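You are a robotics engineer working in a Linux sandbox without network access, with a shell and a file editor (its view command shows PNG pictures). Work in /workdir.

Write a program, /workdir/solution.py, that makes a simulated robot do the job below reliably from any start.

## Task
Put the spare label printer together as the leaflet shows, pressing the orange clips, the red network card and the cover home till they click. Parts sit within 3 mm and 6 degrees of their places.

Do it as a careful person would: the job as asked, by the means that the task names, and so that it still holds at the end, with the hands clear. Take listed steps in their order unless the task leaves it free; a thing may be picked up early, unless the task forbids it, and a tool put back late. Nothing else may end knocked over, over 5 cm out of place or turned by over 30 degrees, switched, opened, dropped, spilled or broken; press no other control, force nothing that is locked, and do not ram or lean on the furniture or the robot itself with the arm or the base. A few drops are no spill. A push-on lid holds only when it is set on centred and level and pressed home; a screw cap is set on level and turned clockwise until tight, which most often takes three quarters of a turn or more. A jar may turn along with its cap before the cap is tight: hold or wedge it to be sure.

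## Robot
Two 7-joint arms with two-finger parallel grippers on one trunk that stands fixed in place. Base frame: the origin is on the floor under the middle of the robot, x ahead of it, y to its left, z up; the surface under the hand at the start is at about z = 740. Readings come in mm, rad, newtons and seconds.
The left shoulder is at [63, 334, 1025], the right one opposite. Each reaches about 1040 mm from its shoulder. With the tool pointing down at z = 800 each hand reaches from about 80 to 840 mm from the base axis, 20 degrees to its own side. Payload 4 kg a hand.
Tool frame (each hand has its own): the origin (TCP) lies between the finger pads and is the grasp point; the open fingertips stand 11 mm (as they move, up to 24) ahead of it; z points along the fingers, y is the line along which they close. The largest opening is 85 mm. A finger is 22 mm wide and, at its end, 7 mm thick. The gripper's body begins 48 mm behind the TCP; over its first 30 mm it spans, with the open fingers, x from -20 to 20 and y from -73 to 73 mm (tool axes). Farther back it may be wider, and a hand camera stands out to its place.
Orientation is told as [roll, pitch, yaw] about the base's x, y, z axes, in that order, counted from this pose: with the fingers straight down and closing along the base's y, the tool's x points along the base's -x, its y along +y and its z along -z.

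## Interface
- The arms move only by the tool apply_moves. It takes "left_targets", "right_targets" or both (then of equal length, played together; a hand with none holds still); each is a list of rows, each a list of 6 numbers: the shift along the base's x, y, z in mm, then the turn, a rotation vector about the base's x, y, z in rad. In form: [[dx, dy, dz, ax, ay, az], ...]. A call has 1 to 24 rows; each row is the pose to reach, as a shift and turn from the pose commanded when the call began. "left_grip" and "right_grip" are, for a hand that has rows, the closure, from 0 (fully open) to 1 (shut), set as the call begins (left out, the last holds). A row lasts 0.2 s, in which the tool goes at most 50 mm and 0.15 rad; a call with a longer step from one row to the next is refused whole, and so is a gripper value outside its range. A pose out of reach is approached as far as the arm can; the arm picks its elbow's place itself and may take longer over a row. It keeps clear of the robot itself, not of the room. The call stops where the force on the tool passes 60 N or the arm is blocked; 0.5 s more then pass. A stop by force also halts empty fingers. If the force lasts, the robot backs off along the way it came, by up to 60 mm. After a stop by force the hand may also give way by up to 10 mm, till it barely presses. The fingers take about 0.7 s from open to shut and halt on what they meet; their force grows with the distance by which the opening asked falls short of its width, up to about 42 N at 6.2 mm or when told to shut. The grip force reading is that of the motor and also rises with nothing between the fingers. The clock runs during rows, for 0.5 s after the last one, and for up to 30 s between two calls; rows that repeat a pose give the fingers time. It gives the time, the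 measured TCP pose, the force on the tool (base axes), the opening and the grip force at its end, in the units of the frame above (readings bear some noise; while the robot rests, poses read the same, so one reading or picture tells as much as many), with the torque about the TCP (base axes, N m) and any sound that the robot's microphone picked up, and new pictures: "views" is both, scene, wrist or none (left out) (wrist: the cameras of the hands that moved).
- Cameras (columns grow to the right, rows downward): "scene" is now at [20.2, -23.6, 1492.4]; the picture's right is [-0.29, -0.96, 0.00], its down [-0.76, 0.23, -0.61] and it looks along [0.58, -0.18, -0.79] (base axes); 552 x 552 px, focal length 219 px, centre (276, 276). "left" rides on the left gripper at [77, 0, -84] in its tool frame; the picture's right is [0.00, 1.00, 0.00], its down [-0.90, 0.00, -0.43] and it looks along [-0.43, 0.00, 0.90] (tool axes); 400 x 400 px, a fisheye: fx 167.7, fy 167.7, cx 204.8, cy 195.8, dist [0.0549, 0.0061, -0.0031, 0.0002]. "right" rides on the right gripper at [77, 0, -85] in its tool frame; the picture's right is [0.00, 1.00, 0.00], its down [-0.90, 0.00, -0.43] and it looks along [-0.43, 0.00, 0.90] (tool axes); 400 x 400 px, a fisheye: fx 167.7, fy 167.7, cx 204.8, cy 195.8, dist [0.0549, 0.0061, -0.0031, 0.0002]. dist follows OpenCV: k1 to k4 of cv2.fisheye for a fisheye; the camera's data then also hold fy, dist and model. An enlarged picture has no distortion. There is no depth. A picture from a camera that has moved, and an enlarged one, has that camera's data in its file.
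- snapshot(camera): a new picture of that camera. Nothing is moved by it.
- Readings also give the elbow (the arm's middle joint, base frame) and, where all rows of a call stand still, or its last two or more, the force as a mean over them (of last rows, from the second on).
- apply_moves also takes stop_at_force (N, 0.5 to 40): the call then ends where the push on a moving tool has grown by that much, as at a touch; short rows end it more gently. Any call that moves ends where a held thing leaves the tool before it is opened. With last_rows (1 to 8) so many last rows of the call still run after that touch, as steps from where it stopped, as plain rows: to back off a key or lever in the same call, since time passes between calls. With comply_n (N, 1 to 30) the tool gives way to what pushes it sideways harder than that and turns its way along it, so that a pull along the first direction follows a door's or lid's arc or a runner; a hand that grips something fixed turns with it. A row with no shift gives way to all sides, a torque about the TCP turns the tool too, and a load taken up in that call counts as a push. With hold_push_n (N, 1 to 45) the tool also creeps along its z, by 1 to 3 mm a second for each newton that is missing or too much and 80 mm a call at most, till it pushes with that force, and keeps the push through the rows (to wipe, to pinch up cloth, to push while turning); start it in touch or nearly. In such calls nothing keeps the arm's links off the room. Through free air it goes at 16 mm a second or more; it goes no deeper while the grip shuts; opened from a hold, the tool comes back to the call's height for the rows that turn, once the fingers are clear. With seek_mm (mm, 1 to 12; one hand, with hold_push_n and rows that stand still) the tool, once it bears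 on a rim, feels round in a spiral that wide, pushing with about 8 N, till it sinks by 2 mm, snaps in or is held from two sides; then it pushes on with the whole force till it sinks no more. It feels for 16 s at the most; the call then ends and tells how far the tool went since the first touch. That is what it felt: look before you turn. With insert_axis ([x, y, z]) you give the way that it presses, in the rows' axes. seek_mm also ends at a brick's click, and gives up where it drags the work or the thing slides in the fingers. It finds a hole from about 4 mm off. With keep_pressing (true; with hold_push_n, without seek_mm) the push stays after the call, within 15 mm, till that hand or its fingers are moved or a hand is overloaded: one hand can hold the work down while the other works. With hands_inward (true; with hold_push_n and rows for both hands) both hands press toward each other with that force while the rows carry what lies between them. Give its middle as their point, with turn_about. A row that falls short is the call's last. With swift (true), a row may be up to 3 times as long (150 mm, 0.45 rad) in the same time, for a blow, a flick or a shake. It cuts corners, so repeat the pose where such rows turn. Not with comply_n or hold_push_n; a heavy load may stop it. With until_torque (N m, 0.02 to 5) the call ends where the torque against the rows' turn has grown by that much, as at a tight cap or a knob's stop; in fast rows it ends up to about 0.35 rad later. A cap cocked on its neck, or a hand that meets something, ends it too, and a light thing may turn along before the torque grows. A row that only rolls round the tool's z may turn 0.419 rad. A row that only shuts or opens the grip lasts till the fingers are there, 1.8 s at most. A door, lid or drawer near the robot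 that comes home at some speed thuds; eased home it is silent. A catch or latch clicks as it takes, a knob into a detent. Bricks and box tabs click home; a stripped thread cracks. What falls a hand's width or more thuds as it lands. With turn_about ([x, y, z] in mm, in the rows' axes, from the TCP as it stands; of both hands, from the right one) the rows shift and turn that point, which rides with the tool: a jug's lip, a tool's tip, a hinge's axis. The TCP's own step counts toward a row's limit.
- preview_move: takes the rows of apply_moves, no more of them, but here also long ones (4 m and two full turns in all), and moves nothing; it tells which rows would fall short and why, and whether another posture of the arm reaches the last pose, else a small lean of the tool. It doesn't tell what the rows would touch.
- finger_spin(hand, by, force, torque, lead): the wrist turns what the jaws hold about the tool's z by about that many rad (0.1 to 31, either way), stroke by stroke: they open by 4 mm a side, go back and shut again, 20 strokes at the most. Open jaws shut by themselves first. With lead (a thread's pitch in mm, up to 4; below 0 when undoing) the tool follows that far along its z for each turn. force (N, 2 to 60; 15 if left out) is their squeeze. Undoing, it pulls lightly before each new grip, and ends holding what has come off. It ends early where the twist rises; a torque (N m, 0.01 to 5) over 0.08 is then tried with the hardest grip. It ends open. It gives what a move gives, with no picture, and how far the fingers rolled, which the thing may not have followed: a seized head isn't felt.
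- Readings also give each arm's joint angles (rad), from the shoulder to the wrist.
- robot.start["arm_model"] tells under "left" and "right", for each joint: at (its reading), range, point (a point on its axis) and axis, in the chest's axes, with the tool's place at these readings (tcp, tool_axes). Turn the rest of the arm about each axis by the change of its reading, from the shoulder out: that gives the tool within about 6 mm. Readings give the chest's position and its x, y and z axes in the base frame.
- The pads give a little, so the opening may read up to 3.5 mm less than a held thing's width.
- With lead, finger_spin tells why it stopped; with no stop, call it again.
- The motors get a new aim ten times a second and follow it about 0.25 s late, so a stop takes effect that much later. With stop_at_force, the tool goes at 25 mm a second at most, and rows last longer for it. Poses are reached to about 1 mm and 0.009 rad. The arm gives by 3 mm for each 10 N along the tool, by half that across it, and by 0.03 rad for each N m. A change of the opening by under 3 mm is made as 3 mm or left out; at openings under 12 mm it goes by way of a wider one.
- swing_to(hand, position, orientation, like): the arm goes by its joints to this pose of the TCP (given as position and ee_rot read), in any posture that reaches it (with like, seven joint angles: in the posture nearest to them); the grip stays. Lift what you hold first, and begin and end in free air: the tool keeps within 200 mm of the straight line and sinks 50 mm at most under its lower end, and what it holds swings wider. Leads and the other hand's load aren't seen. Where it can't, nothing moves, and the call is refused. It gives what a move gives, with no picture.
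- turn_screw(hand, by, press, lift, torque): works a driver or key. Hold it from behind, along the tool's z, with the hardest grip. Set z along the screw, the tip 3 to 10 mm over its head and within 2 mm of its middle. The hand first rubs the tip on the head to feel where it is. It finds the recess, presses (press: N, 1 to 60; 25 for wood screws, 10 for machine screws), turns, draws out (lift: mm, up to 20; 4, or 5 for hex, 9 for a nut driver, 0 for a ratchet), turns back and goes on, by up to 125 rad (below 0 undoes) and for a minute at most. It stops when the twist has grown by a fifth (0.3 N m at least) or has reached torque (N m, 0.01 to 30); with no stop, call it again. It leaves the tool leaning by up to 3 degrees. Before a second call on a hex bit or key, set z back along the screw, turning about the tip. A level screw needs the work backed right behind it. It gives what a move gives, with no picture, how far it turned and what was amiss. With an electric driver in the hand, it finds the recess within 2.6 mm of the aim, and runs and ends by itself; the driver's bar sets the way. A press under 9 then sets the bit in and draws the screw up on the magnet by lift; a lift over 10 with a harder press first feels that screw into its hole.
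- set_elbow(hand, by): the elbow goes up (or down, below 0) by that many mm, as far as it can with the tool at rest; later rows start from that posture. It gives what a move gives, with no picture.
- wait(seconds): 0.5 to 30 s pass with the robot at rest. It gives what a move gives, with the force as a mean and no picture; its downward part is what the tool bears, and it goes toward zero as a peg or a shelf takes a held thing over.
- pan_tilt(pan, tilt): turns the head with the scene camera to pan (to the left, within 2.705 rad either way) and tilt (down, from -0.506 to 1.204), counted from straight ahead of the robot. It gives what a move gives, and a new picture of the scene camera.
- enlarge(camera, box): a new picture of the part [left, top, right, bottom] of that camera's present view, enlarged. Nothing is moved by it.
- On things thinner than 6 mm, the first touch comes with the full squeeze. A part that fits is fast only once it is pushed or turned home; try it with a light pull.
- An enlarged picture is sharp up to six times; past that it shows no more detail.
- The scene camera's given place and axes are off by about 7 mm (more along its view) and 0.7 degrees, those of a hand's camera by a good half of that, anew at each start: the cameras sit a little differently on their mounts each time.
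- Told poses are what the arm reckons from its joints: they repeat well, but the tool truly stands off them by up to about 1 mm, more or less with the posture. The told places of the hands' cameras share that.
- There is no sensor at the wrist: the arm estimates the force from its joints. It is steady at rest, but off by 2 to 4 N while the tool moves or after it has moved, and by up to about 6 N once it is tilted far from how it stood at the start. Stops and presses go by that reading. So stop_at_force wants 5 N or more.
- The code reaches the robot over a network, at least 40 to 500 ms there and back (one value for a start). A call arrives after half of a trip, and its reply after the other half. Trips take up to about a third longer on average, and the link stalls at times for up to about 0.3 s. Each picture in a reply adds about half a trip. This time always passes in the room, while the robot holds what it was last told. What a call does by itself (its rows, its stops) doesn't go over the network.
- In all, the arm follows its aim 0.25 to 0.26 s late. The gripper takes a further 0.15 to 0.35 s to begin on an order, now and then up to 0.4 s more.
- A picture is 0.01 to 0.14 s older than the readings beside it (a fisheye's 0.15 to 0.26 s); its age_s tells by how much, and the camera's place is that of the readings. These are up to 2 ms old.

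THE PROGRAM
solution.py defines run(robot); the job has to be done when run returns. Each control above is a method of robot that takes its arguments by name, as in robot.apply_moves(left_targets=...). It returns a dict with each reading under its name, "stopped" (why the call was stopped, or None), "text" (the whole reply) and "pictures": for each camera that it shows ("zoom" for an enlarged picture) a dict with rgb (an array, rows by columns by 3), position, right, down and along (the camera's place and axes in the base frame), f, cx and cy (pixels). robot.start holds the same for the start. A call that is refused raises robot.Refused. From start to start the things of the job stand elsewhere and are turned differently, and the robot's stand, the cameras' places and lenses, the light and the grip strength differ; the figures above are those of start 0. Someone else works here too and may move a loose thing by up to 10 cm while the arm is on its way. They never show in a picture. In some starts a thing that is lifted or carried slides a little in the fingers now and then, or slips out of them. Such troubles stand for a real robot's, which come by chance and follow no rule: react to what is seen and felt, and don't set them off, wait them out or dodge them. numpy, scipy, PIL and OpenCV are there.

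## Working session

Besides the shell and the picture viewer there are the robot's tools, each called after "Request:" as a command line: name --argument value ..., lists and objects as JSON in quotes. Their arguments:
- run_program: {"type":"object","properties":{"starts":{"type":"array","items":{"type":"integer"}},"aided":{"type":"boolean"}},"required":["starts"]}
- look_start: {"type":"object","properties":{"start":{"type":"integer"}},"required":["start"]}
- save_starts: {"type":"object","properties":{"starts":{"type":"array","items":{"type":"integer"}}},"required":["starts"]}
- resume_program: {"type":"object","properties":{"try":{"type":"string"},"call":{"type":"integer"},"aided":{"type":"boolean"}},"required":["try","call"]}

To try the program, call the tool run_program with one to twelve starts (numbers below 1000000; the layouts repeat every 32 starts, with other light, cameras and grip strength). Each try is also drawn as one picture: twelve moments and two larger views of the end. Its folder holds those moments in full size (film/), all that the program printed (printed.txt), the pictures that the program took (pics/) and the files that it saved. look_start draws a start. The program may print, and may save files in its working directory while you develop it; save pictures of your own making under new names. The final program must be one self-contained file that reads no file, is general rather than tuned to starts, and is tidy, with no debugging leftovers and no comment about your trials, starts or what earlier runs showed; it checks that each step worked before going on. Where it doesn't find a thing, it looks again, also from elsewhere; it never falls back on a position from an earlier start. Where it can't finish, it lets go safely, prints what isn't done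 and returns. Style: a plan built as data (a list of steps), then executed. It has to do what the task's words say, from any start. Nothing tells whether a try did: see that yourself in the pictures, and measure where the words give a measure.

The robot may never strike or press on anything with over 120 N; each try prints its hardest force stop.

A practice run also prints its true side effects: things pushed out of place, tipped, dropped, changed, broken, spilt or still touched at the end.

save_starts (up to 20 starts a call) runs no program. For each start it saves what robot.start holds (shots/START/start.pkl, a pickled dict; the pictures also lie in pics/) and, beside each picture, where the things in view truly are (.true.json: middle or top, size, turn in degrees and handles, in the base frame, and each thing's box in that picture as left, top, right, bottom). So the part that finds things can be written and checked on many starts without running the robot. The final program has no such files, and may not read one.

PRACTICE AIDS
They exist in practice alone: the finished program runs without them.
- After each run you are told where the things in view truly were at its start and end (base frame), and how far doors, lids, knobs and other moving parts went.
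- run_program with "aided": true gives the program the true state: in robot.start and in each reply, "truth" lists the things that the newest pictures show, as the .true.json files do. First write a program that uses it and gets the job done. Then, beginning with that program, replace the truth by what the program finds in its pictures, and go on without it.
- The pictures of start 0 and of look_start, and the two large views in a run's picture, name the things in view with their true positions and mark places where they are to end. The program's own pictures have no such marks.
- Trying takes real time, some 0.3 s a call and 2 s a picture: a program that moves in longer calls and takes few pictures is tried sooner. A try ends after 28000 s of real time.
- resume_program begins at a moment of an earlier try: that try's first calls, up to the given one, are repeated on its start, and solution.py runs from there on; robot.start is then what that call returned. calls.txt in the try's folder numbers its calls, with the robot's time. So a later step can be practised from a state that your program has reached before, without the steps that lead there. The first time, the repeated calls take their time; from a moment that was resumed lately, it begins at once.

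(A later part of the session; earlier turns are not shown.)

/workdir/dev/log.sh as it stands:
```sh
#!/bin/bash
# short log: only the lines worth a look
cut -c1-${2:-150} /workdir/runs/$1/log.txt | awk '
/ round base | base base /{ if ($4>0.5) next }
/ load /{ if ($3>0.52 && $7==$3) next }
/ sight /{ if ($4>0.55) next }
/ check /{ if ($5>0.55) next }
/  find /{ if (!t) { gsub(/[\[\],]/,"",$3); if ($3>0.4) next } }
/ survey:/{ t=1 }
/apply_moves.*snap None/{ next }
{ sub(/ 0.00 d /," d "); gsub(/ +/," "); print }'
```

```bash
cd /workdir; cat dev/tools.py; cat /tmp/p.py; for s in 3 5 6 7; do echo == $s; dev/log.sh 020_start$s; done
```

```text
import json,glob,sys,os,time
from PIL import Image, ImageDraw
_src=''.join(open(f).read() for f in sorted(glob.glob('/workdir/src/*.py')))
exec(compile(_src,'src','exec'))
def loadv(name,mount=None):
    name=name.replace('.png','')
    p=json.load(open(name+'.json')); p['rgb']=np.array(Image.open(name+'.png').convert('RGB'))
    v=View(p,mount); v.name=os.path.basename(name); v.meta=p
    return v
def overlay(v,items,scale=2,gamma=0.7):
    im=(255*(v.rgb/255.)**gamma).astype(np.uint8)
    im=cv2.resize(im,None,fx=scale,fy=scale,interpolation=cv2.INTER_CUBIC)
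    cols=[(255,0,255),(255,255,0),(0,255,255),(255,0,0),(0,255,0)]
    for k,(sh,fr) in enumerate(items):
        ch=sh.visible_edges(carry(inv(fr),v.eye)); w=carry(fr,sh.edge_points[ch])
        if not len(w): continue
        w=w[~v.screened(w,[it for j,it in enumerate(items) if j!=k])]
        for p in v.project(w):
            x,y=(p+.5)*scale-.5
            if 0<=x<im.shape[1]-1 and 0<=y<im.shape[0]-1: im[int(round(y)),int(round(x))]=cols[k%5]; 
            if scale>=2 and 0<=x<im.shape[1]-2 and 0<=y<im.shape[0]-2: im[int(y):int(y)+2,int(x):int(x)+2]=cols[k%5]
    cv2.putText(im,getattr(v,'name',''),(3,12),0,0.4,(255,255,0))
    return im
def ortho(v,frame,axis,level,r1,r2,ppm=6,gamma=0.6,grid=10):
    a=np.arange(r1[0],r1[1],1/ppm); b=np.arange(r2[1],r2[0],-1/ppm)
    A,B=np.meshgrid(a,b); P=np.zeros(A.shape+(3,)); ac=[i for i in range(3) if i!=axis]
    P[...,ac[0]]=A;P[...,ac[1]]=B;P[...,axis]=level
    px=v.project(carry(frame,P)).astype(np.float32)
    im=cv2.remap(v.rgb,px[...,0],px[...,1],cv2.INTER_CUBIC)
    im=(255*(im/255.)**gamma).astype(np.uint8)
    for x in range(int(np.ceil(r1[0]/grid)*grid),int(r1[1]),grid):
        u=int(round((x-r1[0])*ppm)); im[::4,u]=(255,255,0); cv2.putText(im,str(x),(u+1,10),0,0.33,(255,255,0))
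    for y in range(int(np.ceil(r2[0]/grid)*grid),int(r2[1]),grid):
        u=min(int(round((r2[1]-y)*ppm)),im.shape[0]-1); im[u,::4]=(255,255,0); cv2.putText(im,str(y),(1,u-2),0,0.33,(255,255,0))
    cv2.putText(im,f"{getattr(v,'name','')} {'xyz'[axis]}={level}",(30,24),0,0.4,(0,255,255))
    return im
def grid(ims,cols,out='/tmp/m.png'):
    h=max(i.shape[0] for i in ims);w=max(i.shape[1] for i in ims);rows=-(-len(ims)//cols)
    M=np.zeros((h*rows,w*cols,3),np.uint8)
    for k,i in enumerate(ims): M[(k//cols)*h:(k//cols)*h+i.shape[0],(k%cols)*w:(k%cols)*w+i.shape[1]]=i
    Image.fromarray(M).save(out)
def ps(T): return f"{np.round(T[:3,3],2)} rot {np.round(Rotation.from_matrix(T[:3,:3]).as_euler('xyz',degrees=True),2)}"
def tri(V,F,obs):
    A=np.zeros((3,3));b=np.zeros(3);L=[]
    for n,px in obs.items():
        v=V[n];d=v.rays(np.array(px,float));P=np.eye(3)-np.outer(d,d);A+=P;b+=P@v.eye;L.append((P,v.eye))
    X=np.linalg.solve(A,b)
    return np.round(carry(inv(F),X),1),np.round([np.linalg.norm(P@(X-e)) for P,e in L],1)
def refine_params(build,P,free,sets,widths=(1.5,1,0.6,0.4,0.3,0.3),pvs=(0.4,0.08),mount_prior=(4,0.6),fprior=ON_BENCH,pprior=2.0,step=1.5):
    """sets: list of dict(views,F,M). Refines params, frames, mounts and a small per-camera-position error."""
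    for width in widths:
        S=Shape(build(P),step,50)
        # barycentric description
        def pts(prisms):
            out=np.zeros((len(S.edge_points),3))
            for i,(pi,ei,sh) in enumerate(bary):
                e=prisms[pi].edges[ei]; out[i]=e[0]+sh*(e[1]-e[0])
            return out
        bary=[]
        for p,w,pi in zip(S.edge_points,S.edge_ways,S.edge_prism):
            E=S.prisms[pi].edges; a=np.array([e[0] for e in E]); b=np.array([e[1] for e in E])
            t=((p-a)*(b-a)).sum(1)/((b-a)**2).sum(1); d=np.linalg.norm(a+np.clip(t,0,1)[:,None]*(b-a)-p,axis=1); k=d.argmin(); bary.append((pi,k,t[k]))
        p0=pts(S.prisms); dP=[(pts(build({**P,k:P[k]+0.01}))-p0)/0.01 for k in free]
        n=len(free); prior=[pprior]*n; rows=[]; groups={}
        for s in sets:
            s['o']=len(prior); prior+=list(s.get('fprior',fprior))+[mount_prior[0]]*3+[mount_prior[1]]*3
            s.setdefault('err',{})
            for v in s['views']:
                g=tuple(np.round(v.told[:3,3]/3)); 
                g=next((h for h in s['err'] if np.abs(np.subtract(h,g)).max()<=1),g); v.g=g
                s['err'].setdefault(g,np.zeros(6))
                if (id(s),g) not in groups: groups[(id(s),g)]=len(prior); prior+=[pvs[0]]*3+[pvs[1]]*3
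        N=len(prior); prior=np.array(prior,float); cur=np.zeros(N)
        pv=lambda x:pose(x[:3],rot(np.radians(x[3:])))
        for s in sets:
            for v in s['views']:
                e=s['err'][v.g]; v.mount=s['M']@pv(e); t=Trace(v,S,s['F'],2.5*width)
                if not len(t.points): continue
                J=np.zeros((len(t.points),N)); T=inv(v.frame)@s['F']
                for k in range(n): J[:,k]=((v.pixels(carry(T,t.points+0.01*dP[k][t.chosen]))-t.pixels)*t.normals).sum(1)/0.01
                piv=carry(s['F'],S.middle); g=groups[(id(s),v.g)]; cur[g:g+6]=e
                for k in range(6):
                    x=np.eye(6)[k]*0.01
                    J[:,s['o']+k]=t.offsets(nudged(s['F'],piv,x))/0.01
                    J[:,s['o']+6+k]=J[:,g+k]=t.offsets(s['F'],v.mount@pv(x))/0.01
                rows.append((t,J/t.scale[:,None]))
        x=np.zeros(N)
        for it in range(8):
            A=np.diag(1/prior**2); b=-(x+cur)/prior**2; tr=[]
            for t,J in rows:
                m,w=t.pull(t.scale*(J@x),width); tr.append(w); w=w/max(width,.5)**2/4
                A+=J.T@(w[:,None]*J); b+=J.T@(w*m)
            x+=np.linalg.solve(A,b)
        P={**P,**{k:P[k]+x[i] for i,k in enumerate(free)}}
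        for s in sets:
            s['F']=nudged(s['F'],carry(s['F'],S.middle),x[s['o']:s['o']+6]); s['M']=s['M']@pv(x[s['o']+6:s['o']+12])
            for g in s['err']: k=groups[(id(s),g)]; s['err'][g]=s['err'][g]+x[k:k+6]
            for v in s['views']: v.mount=s['M']@pv(s['err'][v.g])
        print(width,'support',np.concatenate(tr).mean().round(3))
    sd=np.sqrt(np.diag(np.linalg.inv(A)))
    print(', '.join(f'{k}={P[k]:.2f}'+(f'(+-{sd[i]:.1f})' if sd[i]>0.25 else '') for i,k in enumerate(free)))
    for s in sets: print(ps(s['F']),'|',ps(s['M']),'| err rms',np.round(np.sqrt(np.mean(np.array(list(s['err'].values()))**2,0)),2))
    return P
import pickle
NAMES={'spare printer base':'base','platen roller':'roller','print head':'head','peel bar':'bar','narrow label roll':'roll','roll guide':'guide','battery pack':'battery','bearing clip':'clip','network card':'card','spare printer cover':'cover','parts board':'board'}
def truth_of(s):
    out=[]
    for t in json.load(open(f'/workdir/data/{s}/truth.json')):
        if not any(o['name']==t['name'] and np.linalg.norm(np.subtract(o['centre'],t['centre']))<5 for o in out): out.append(t)
    return out
def dataset(s,pat='s*',mount=None):
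    if mount is None and os.path.exists(f'/workdir/data/cal{s}.pkl'): mount=pickle.load(open(f'/workdir/data/cal{s}.pkl','rb'))['M']
    V=[]
    for f in sorted(glob.glob(f'/workdir/data/{s}/{pat}.png')):
        if not os.path.exists(f[:-4]+'.json'): continue
        v=loadv(f,mount); v.tool=np.array(v.meta['tool']); v.screens=[(hand_shape(85,False),v.tool)]; V.append(v)
    return V
def true_pose(t):
    n=NAMES.get(t['name'],t['name']); c=np.array(t['centre'],float); y=t['yaw']
    sh=globals()[n.upper()]
    if n in('roller','roll'): R=rot_z(y-90)
    elif n=='card': R=rot_z(y)@rot_y(-90)
    else: R=rot_z(y)
    p=c-R@sh.middle
    if n in('base','board','leaflet','cover','bar','guide','battery','clip'): p[2]=t['foot_top_z'][0]
    return sh,pose(p,R)
def seeing(V,sh,F,share=0.6):
    return [v for v in V if v.shows(v.project(carry(F,sh.skin[::max(1,len(sh.skin)//100)]))).mean()>share]
import io,contextlib
def qfit(*a,**k):
    buf=io.StringIO()
    with contextlib.redirect_stdout(buf): P=refine_params(*a,**k)
    print([l for l in buf.getvalue().split('\n') if 'rms' not in l][-3:-1]); return P
def fitted(s): return [(n,globals()[n.upper()],G) for n,G,sup in pickle.load(open(f'/workdir/data/fit{s}.pkl','rb'))]
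def part_sets(name,starts=range(16),share=0.9):
    sets=[]
    for s in starts:
        V=dataset(s)
        for n,sh,G in fitted(s):
            if n==name and (n!='head' or abs(G[2,3]-740)<1.5):
                W=[v for v in seeing(V,sh,G,share)]
                if n=='head': G=pose([*G[:2,3],740],rot_z(heading(G[:3,0])))
                sets.append(dict(views=W,F=G,M=V[0].mount,fprior=np.array([2,2,.3,.01,.01,2]))); break
    return sets
def true_near(truth,kind,middle):
    c=[t for t in truth or [] if NAMES.get(t['name'],t['name'])==kind]
    if not c: return None
    return min(c,key=lambda t:np.linalg.norm(np.subtract(t['centre'],middle)))
exec(open('dev/tools.py').read())
class Rb: pass
def arms(s):
    r=Rb(); r.start=pickle.load(open(f'shots/{s}/start.pkl','rb')); return Arm(r,'right'),Arm(r,'left')
PLACES=[('roller',(0,-54.1,31.5),0),('clip',(-46,-54.1,37.8),0),('clip',(46,-54.1,37.8),0),('head',(0,-37.07,40),0),('bar',(0,-92,12),0),('roll',(0,50,51.7),0),('guide',(36.5,50,12),0),('guide',(-36.5,50,12),180),('card',(-62,50,12),0),('battery',(62,50,12),0),('cover',(0,12.5,43),0)]
def desc(m,th):
    a=th.frame@m.tool; b=m.goal@m.tool
    ln=lambda T:round(np.degrees(np.arccos(np.clip(-T[2,2],-1,1))))
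    tip=carry(m.tool,[0,0,fingertip(m.width)])
    return f"{m.arm.side[0]} c{m.cost:.1f} w{m.width:.0f} op{m.openings} lean {ln(a)}/{ln(b)} tip{np.round(tip).astype(int).tolist()}"
if __name__=='__main__':
  for s in map(int,sys.argv[1:]):
    R,L=arms(s)
    V=dataset(s,'s*'); b=bench_colour(V)
    for v in V: v.bench=b
    A=bench_extent(V)
    T=[Thing(KINDS[n],squared(KINDS[n],G)) for n,sh,G in fitted(s)]
    base=next(t for t in T if t.kind.name=='base'); print('--',s)
    for name,pl,yaw in PLACES:
        th=next(t for t in T if t.kind.name==name and not t.seated); t0=time.time(); line=[]
        for k in range(4):
            others=cloud_of([t for t in T if t is not th])
            goals=np.array([base.frame@pose(pl,rot_z(yaw)@t) for t in th.kind.turns])
            m=best_move(R,th,goals,np.zeros(len(goals)),others,True)
            if m: line.append(desc(m,th)); break
            P,room=free_places(A,others,R.shoulder,th.shape.radius)
            c=np.linalg.norm(P-th.middle[:2],axis=1)/300+40/np.minimum(room,90); o=np.argsort(c)[:25]
            for arm,turn in itertools.product((R,L),(np.eye(3),upright(th.frame[2,:3]))):
                goals=np.array([resting(th.shape,rot_z(y)@turn,P[i],740) for i in o for y in range(0,360,30)])
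                m=best_move(arm,th,goals,np.repeat(c[o],12),others,False)
                if m: break
            if not m: line.append('NONE'); break
            line.append('via '+desc(m,th)); th.frame=m.goal
        th.frame=base.frame@pose(pl,rot_z(yaw)); th.seated=True
        if len(line)>1 or not m or m.cost>5 or time.time()-t0>5: print(f'{name:8s}{time.time()-t0:4.1f}s',' | '.join(line),flush=True)
== 3
 1 calibrate base 0.66 d [1.8, 1.2, 0.0] a [-0.0, 0.0, -0.1]
find board 0.38
find head 0.33
 1 survey: [] 14 33450
platen roller direct right 4.0 16.0 (34, 26)
 8 in roller d [0.2, 0.6, -0.4] a [-0.1, -0.1, 0.3]
left clip direct right 2.3 20.0 (38, 30)
left clip: the fingers shut to 0 mm on the clip
 12 calibrate base 0.64 d [-0.0, 0.0, 0.0] a [-0.0, -0.0, -0.0]
 find clip [0.54, 0.52]
 12 survey: [('clip', [470, -489, 748], [-0.0, -0.0, 1.0]), ('clip', [529, -679, 748], [-0.0, 0.0, 1.0])] 14 30069
left clip direct right 2.3 20.0 (38, 30)
 19 in clip d [-0.3, -0.3, 0.6] a [0.0, -0.0, -0.2]
 19 pressed snap clip d [-0.4, -0.7, -0.5] a [-0.3, 0.2, -0.2]
right clip direct right 2.3 20.0 (38, 30)
 27 in clip d [0.0, -0.1, 0.7] a [0.0, -0.0, -0.0]
 27 pressed snap clip d [-0.6, -0.2, -0.2] a [-0.1, 0.2, 0.1]
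print head direct right 3.2 16.0 (34, 26)
print head direct right 4.7 16.0 (34, 26)
 37 in head d [-0.3, -0.0, -0.4] a [-0.2, -0.2, -0.1]
peel bar direct right 2.0 10.0 (28, 20)
 45 in bar d [0.4, 0.6, -0.1] a [0.1, 0.1, 0.0]
label roll direct right 1.5 52.0 (70, 62)
 49 load 0.54 0.75 0.77 roll 0.75 d [0.0, 0.0, -1.2] a [0.0, -0.1, -0.0]
 53 in roll d [0.5, 0.1, 0.1] a [0.1, 0.1, -0.2]
left guide direct right 5.9 60.0 (78, 65)
 57 load 0.68 0.79 0.81 guide 0.79 d [-0.1, 0.3, 0.8] a [-0.0, -0.7, -0.2]
 61 in guide d [-0.2, -0.0, -0.0] a [-0.0, -0.0, 0.1]
right guide direct right 8.1 60.0 (78, 65)
 69 in guide d [-0.0, 0.7, 0.6] a [0.2, -0.2, 0.2]
network card via right 8.1 36.0 (54, 46)
 74 down card d [0.2, 0.6, 0.3] a [-0.2, 0.2, -0.4]
network card direct right 2.1 36.0 (54, 46)
 81 in card d [0.5, -0.3, 4.6] a [-0.1, -0.1, 0.4]
 85 in card d [0.9, 0.0, 4.7] a [0.4, 0.1, -0.1]
 ! apply_moves 1109.6 snap stopped in row 12 (right hand): it sank and bears again, or is held from two sides; the commanded pose is now the meas
 85 seek card d [0.8, 0.2, 0.7] a [0.1, 0.1, -0.6]
battery direct right 1.8 50.0 (68, 60)
 93 in battery d [0.3, -0.1, 0.6] a [0.1, -0.2, 0.4]
cover direct right 2.0 16.0 (34, 26)
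 97 load 0.50 0.59 0.59 cover 0.59 d [0.1, 0.4, 1.5] a [-0.0, 0.1, -0.0]
 101 in cover d [0.1, 0.4, 1.3] a [-0.0, 0.0, 0.1]
 101 pressed snap cover d [0.4, 0.3, 0.0] a [0.6, -0.1, 0.1]
The printer is put together.
== 5
 1 calibrate base 0.54 d [3.2, 0.0, -0.0] a [-0.0, 0.0, -0.0]
find board 0.4
 1 survey: [] 14 19211
platen roller direct right 3.9 16.0 (34, 26)
 8 in roller d [-0.1, 0.1, -0.5] a [-0.0, 0.1, 0.2]
left clip direct right 2.3 20.0 (38, 30)
 16 in clip d [-0.1, -0.5, 0.7] a [-0.1, 0.0, -0.0]
 16 pressed snap clip d [-0.2, -0.6, -0.8] a [-0.3, 0.2, 0.0]
right clip direct right 2.3 20.0 (38, 30)
 24 in clip d [0.4, -0.0, 0.8] a [0.1, -0.2, -0.1]
 24 pressed snap clip d [0.3, 0.5, -0.4] a [0.4, -0.3, -0.0]
print head direct right 3.1 16.0 (34, 26)
 28 load 0.52 0.55 0.57 head 0.52 d [0.0, 0.5, 0.0] a [0.0, 0.2, -0.1]
 32 in head d [-0.3, -0.3, 0.5] a [0.2, -0.3, -0.2]
 33 check 0.54 head 0.54 d [-0.6, -0.5, 0.5] a [1.0, 0.1, 0.1]
peel bar direct right 2.0 10.0 (28, 20)
 34 sight bar 0.39 d [0.4, 1.2, -0.0] a [-0.0, 0.0, 1.1]
 35 sight bar 0.39 d [0.2, -0.2, -0.0] a [-0.0, 0.0, -0.2]
 40 in bar d [-0.3, 0.4, 0.4] a [0.0, 0.1, -0.1]
label roll direct right 2.1 52.0 (70, 62)
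 48 in roll d [0.6, -0.1, 0.7] a [-0.3, -0.3, -0.2]
 49 check 0.53 roll 0.53 d [0.0, -0.3, 0.5] a [-0.2, -1.0, 0.8]
left guide direct right 6.3 60.0 (78, 65)
 56 in guide d [-0.1, 0.5, 0.7] a [-0.0, 0.0, -0.3]
right guide via right 4.9 6.0 (24, 16)
 61 down guide d [-0.1, -0.4, 0.4] a [0.0, 0.1, -0.2]
right guide direct right 5.9 60.0 (78, 65)
 64 load 0.59 0.71 0.77 guide 0.71 d [-0.1, 0.3, 0.7] a [-0.0, -0.9, 0.1]
 68 in guide d [-0.3, 0.3, -0.3] a [0.0, 0.3, 0.2]
network card via right 8.7 36.0 (54, 46)
 73 down card d [0.8, 0.5, -0.9] a [-0.1, -0.1, 0.2]
network card direct right 2.1 36.0 (54, 46)
 80 base base 0.46 d [0.6, -0.2, 0.0] a [0.0, 0.0, -0.0]
 80 in card d [-0.8, -0.0, 3.4] a [0.0, 0.3, -0.0]
 80 pressed snap card d [-0.7, 0.3, -1.3] a [0.1, 0.3, 0.1]
battery direct right 1.8 50.0 (68, 60)
 88 in battery d [0.3, -0.2, 0.8] a [-0.2, -0.2, 0.2]
cover direct right 2.1 16.0 (34, 26)
 92 load 0.45 0.52 0.52 cover 0.45 d [-0.0, 0.0, 0.0] a [-0.0, 0.0, -0.0]
 93 load 0.52 0.69 0.69 cover 0.69 d [-0.0, 0.4, 1.7] a [-0.0, -0.0, 0.1]
 96 in cover d [0.1, 0.4, 1.2] a [-0.0, -0.1, 0.1]
 96 pressed snap cover d [-0.2, 0.2, -0.3] a [0.2, -0.1, 0.1]
The printer is put together.
== 6
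 1 calibrate base 0.66 d [3.2, -2.4, 0.0] a [-0.0, 0.0, -0.2]
find board 0.38
find bar 0.4 0.08, 0.08, 0.08, 0.07, 0.04, 0.04, 0.0, 0.0]
 1 survey: [] 14 24633
platen roller direct right 4.0 16.0 (34, 26)
 8 in roller d [0.3, -0.0, -0.2] a [0.2, -0.0, -0.4]
left clip direct right 2.6 20.0 (38, 30)
 16 in clip d [-0.4, 0.1, 1.0] a [-0.1, -0.1, -0.1]
 16 pressed snap clip d [-0.5, 0.4, -0.1] a [-0.1, -0.3, -0.2]
right clip direct right 2.3 20.0 (38, 30)
 24 in clip d [0.1, 0.4, 0.6] a [0.1, 0.3, 0.3]
 24 pressed snap clip d [-0.1, 0.4, -0.7] a [-0.1, 0.3, 0.3]
 25 check 0.56 clip 0.55 d [0.2, 0.0, -0.7] a [0.2, -0.8, 0.6]
print head direct right 2.7 16.0 (34, 26)
 32 in head d [0.1, 0.1, -0.7] a [0.2, -0.2, 0.1]
peel bar direct right 2.0 10.0 (28, 20)
 34 sight bar 0.54 d [0.4, -0.3, -0.0] a [-0.0, 0.0, 0.8]
 40 in bar d [0.5, -0.2, -0.0] a [-0.1, 0.0, 0.1]
label roll direct right 1.5 52.0 (70, 62)
 48 in roll d [0.2, 0.4, 0.3] a [0.1, -0.0, 0.1]
left guide direct right 8.5 60.0 (78, 65)
 56 in guide d [0.2, 0.1, 0.4] a [-0.2, 0.1, -0.0]
right guide direct right 8.1 60.0 (78, 65)
 64 in guide d [-0.1, 0.4, 1.0] a [-0.1, 0.1, -0.0]
network card via right 12.8 36.0 (54, 46)
 69 down card d [0.4, 0.0, 0.0] a [0.3, 0.0, -0.1]
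network card via right 7.9 36.0 (54, 46)
 73 down card d [-0.3, 0.2, 2.0] a [0.3, 0.3, 0.3]
network card direct right 2.1 36.0 (54, 46)
 76 load 0.61 0.75 0.78 card 0.75 d [-0.1, -0.3, 1.2] a [-0.0, -0.9, -0.1]
 80 in card d [-0.2, 0.2, 3.7] a [-0.2, -0.2, -0.0]
 84 in card d [-0.1, 0.4, 4.0] a [-0.4, -0.1, -0.3]
 ! apply_moves 1123.8 snap stopped in row 11 (right hand): it sank and bears again, or is held from two sides; the commanded pose is now the meas
 84 seek card d [0.0, 0.2, -0.4] a [-0.2, 0.0, -0.1]
battery direct right 1.8 50.0 (68, 60)
 92 in battery d [0.0, 0.1, 1.0] a [-0.0, 0.1, 0.1]
cover direct right 2.0 16.0 (34, 26)
 96 load 0.50 0.57 0.67 cover 0.50 d [-0.8, 0.2, 0.0] a [0.0, -1.3, 0.0]
 97 load 0.47 0.60 0.62 cover 0.60 d [0.5, -0.1, 1.5] a [0.0, 1.2, -0.0]
 100 in cover d [0.3, 0.0, 1.3] a [-0.1, 0.0, -0.1]
 100 pressed snap cover d [0.1, 0.3, 0.0] a [-0.3, -0.2, -0.1]
The printer is put together.
== 7
 1 calibrate base 0.63 d [7.1, 4.0, -0.0] a [-0.0, -0.0, 0.1]
find battery 0.37 0.04, 0.04, 0.02, 0.02, 0.02, 0.02, 0.0, 0.0, 0.0]
 1 survey: [] 14 19751
platen roller direct right 3.9 16.0 (34, 26)
 8 in roller d [-0.4, -0.4, -0.5] a [-0.2, 0.2, -0.1]
left clip direct right 2.3 20.0 (38, 30)
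 16 in clip d [0.1, -0.1, 0.5] a [0.1, 0.2, 0.1]
 16 pressed snap clip d [-0.4, -0.3, -0.8] a [-0.2, 0.2, -0.0]
right clip direct right 2.3 20.0 (38, 30)
 24 in clip d [0.1, -0.3, 0.5] a [0.1, -0.1, 0.0]
 24 pressed snap clip d [-0.2, -0.3, -1.0] a [-0.2, 0.1, 0.2]
print head direct right 3.3 16.0 (34, 26)
 32 in head d [0.1, 0.2, 0.7] a [0.6, -0.3, 0.1]
peel bar via left 3.2 10.0 (28, 20)
 33 down bar d [0.4, -0.3, 0.3] a [0.2, -0.1, 0.1]
peel bar direct right 2.0 10.0 (28, 20)
 40 in bar d [1.0, 0.3, -0.4] a [-0.2, -0.3, -0.1]
label roll direct right 1.7 52.0 (70, 62)
 48 in roll d [0.5, 0.3, 0.4] a [-0.1, -0.1, -0.1]
left guide direct right 5.9 60.0 (78, 65)
 56 in guide d [-0.2, 0.2, 0.7] a [-0.2, -0.0, 0.0]
right guide direct right 5.9 60.0 (78, 65)
 64 in guide d [-0.4, 0.4, 0.2] a [0.1, 0.2, -0.2]
network card via right 13.1 52.0 (70, 62)
 68 load 0.69 0.84 0.86 card 0.84 d [-1.0, 0.0, 1.6] a [-0.0, -0.5, 0.0]
 69 down card d [-0.4, -0.6, -1.1] a [-0.1, 0.1, 0.2]
network card via right 8.2 36.0 (54, 46)
 73 down card d [0.1, 0.2, 1.4] a [0.3, 0.5, -0.2]
network card direct right 2.1 36.0 (54, 46)
 79 load 0.49 0.56 0.55 card 0.49 d [-0.1, -0.3, 0.0] a [-0.0, 0.2, 0.1]
 80 base base 0.48 d [-0.1, 0.3, 0.1] a [-0.0, 0.0, 0.0]
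 80 in card d [0.2, -0.0, 5.5] a [0.4, -0.1, 0.0]
 83 load 0.49 0.50 0.55 card 0.49 d [-0.0, -0.0, -0.0] a [-0.0, -0.1, 0.1]
 84 base base 0.50 d [0.1, -0.1, 0.0] a [-0.0, -0.0, 0.0]
 84 in card d [-0.1, 0.0, 4.6] a [-0.0, 0.2, -0.3]
 ! apply_moves 1200.3 snap stopped in row 10 (right hand): it sank and bears again, or is held from two sides; the commanded pose is now the meas
 84 seek card d [0.1, 0.3, 0.4] a [0.0, -0.1, 0.3]
battery direct right 1.8 50.0 (68, 60)
 89 load 0.50 0.71 0.74 battery 0.71 d [0.0, -0.3, 5.5] a [-0.0, 0.4, -0.0]
 92 in battery d [0.4, 0.9, 0.1] a [0.0, 0.1, 0.2]
cover direct right 2.0 16.0 (34, 26)
 96 load 0.24 0.76 0.78 cover 0.76 d [0.1, -0.2, 5.7] a [0.0, 0.1, 0.1]
 100 in cover d [-0.3, -0.1, 1.3] a [-0.0, -0.0, 0.1]
 100 pressed snap cover d [0.3, 0.2, -0.1] a [0.4, -0.1, 0.1]
The printer is put together.
```

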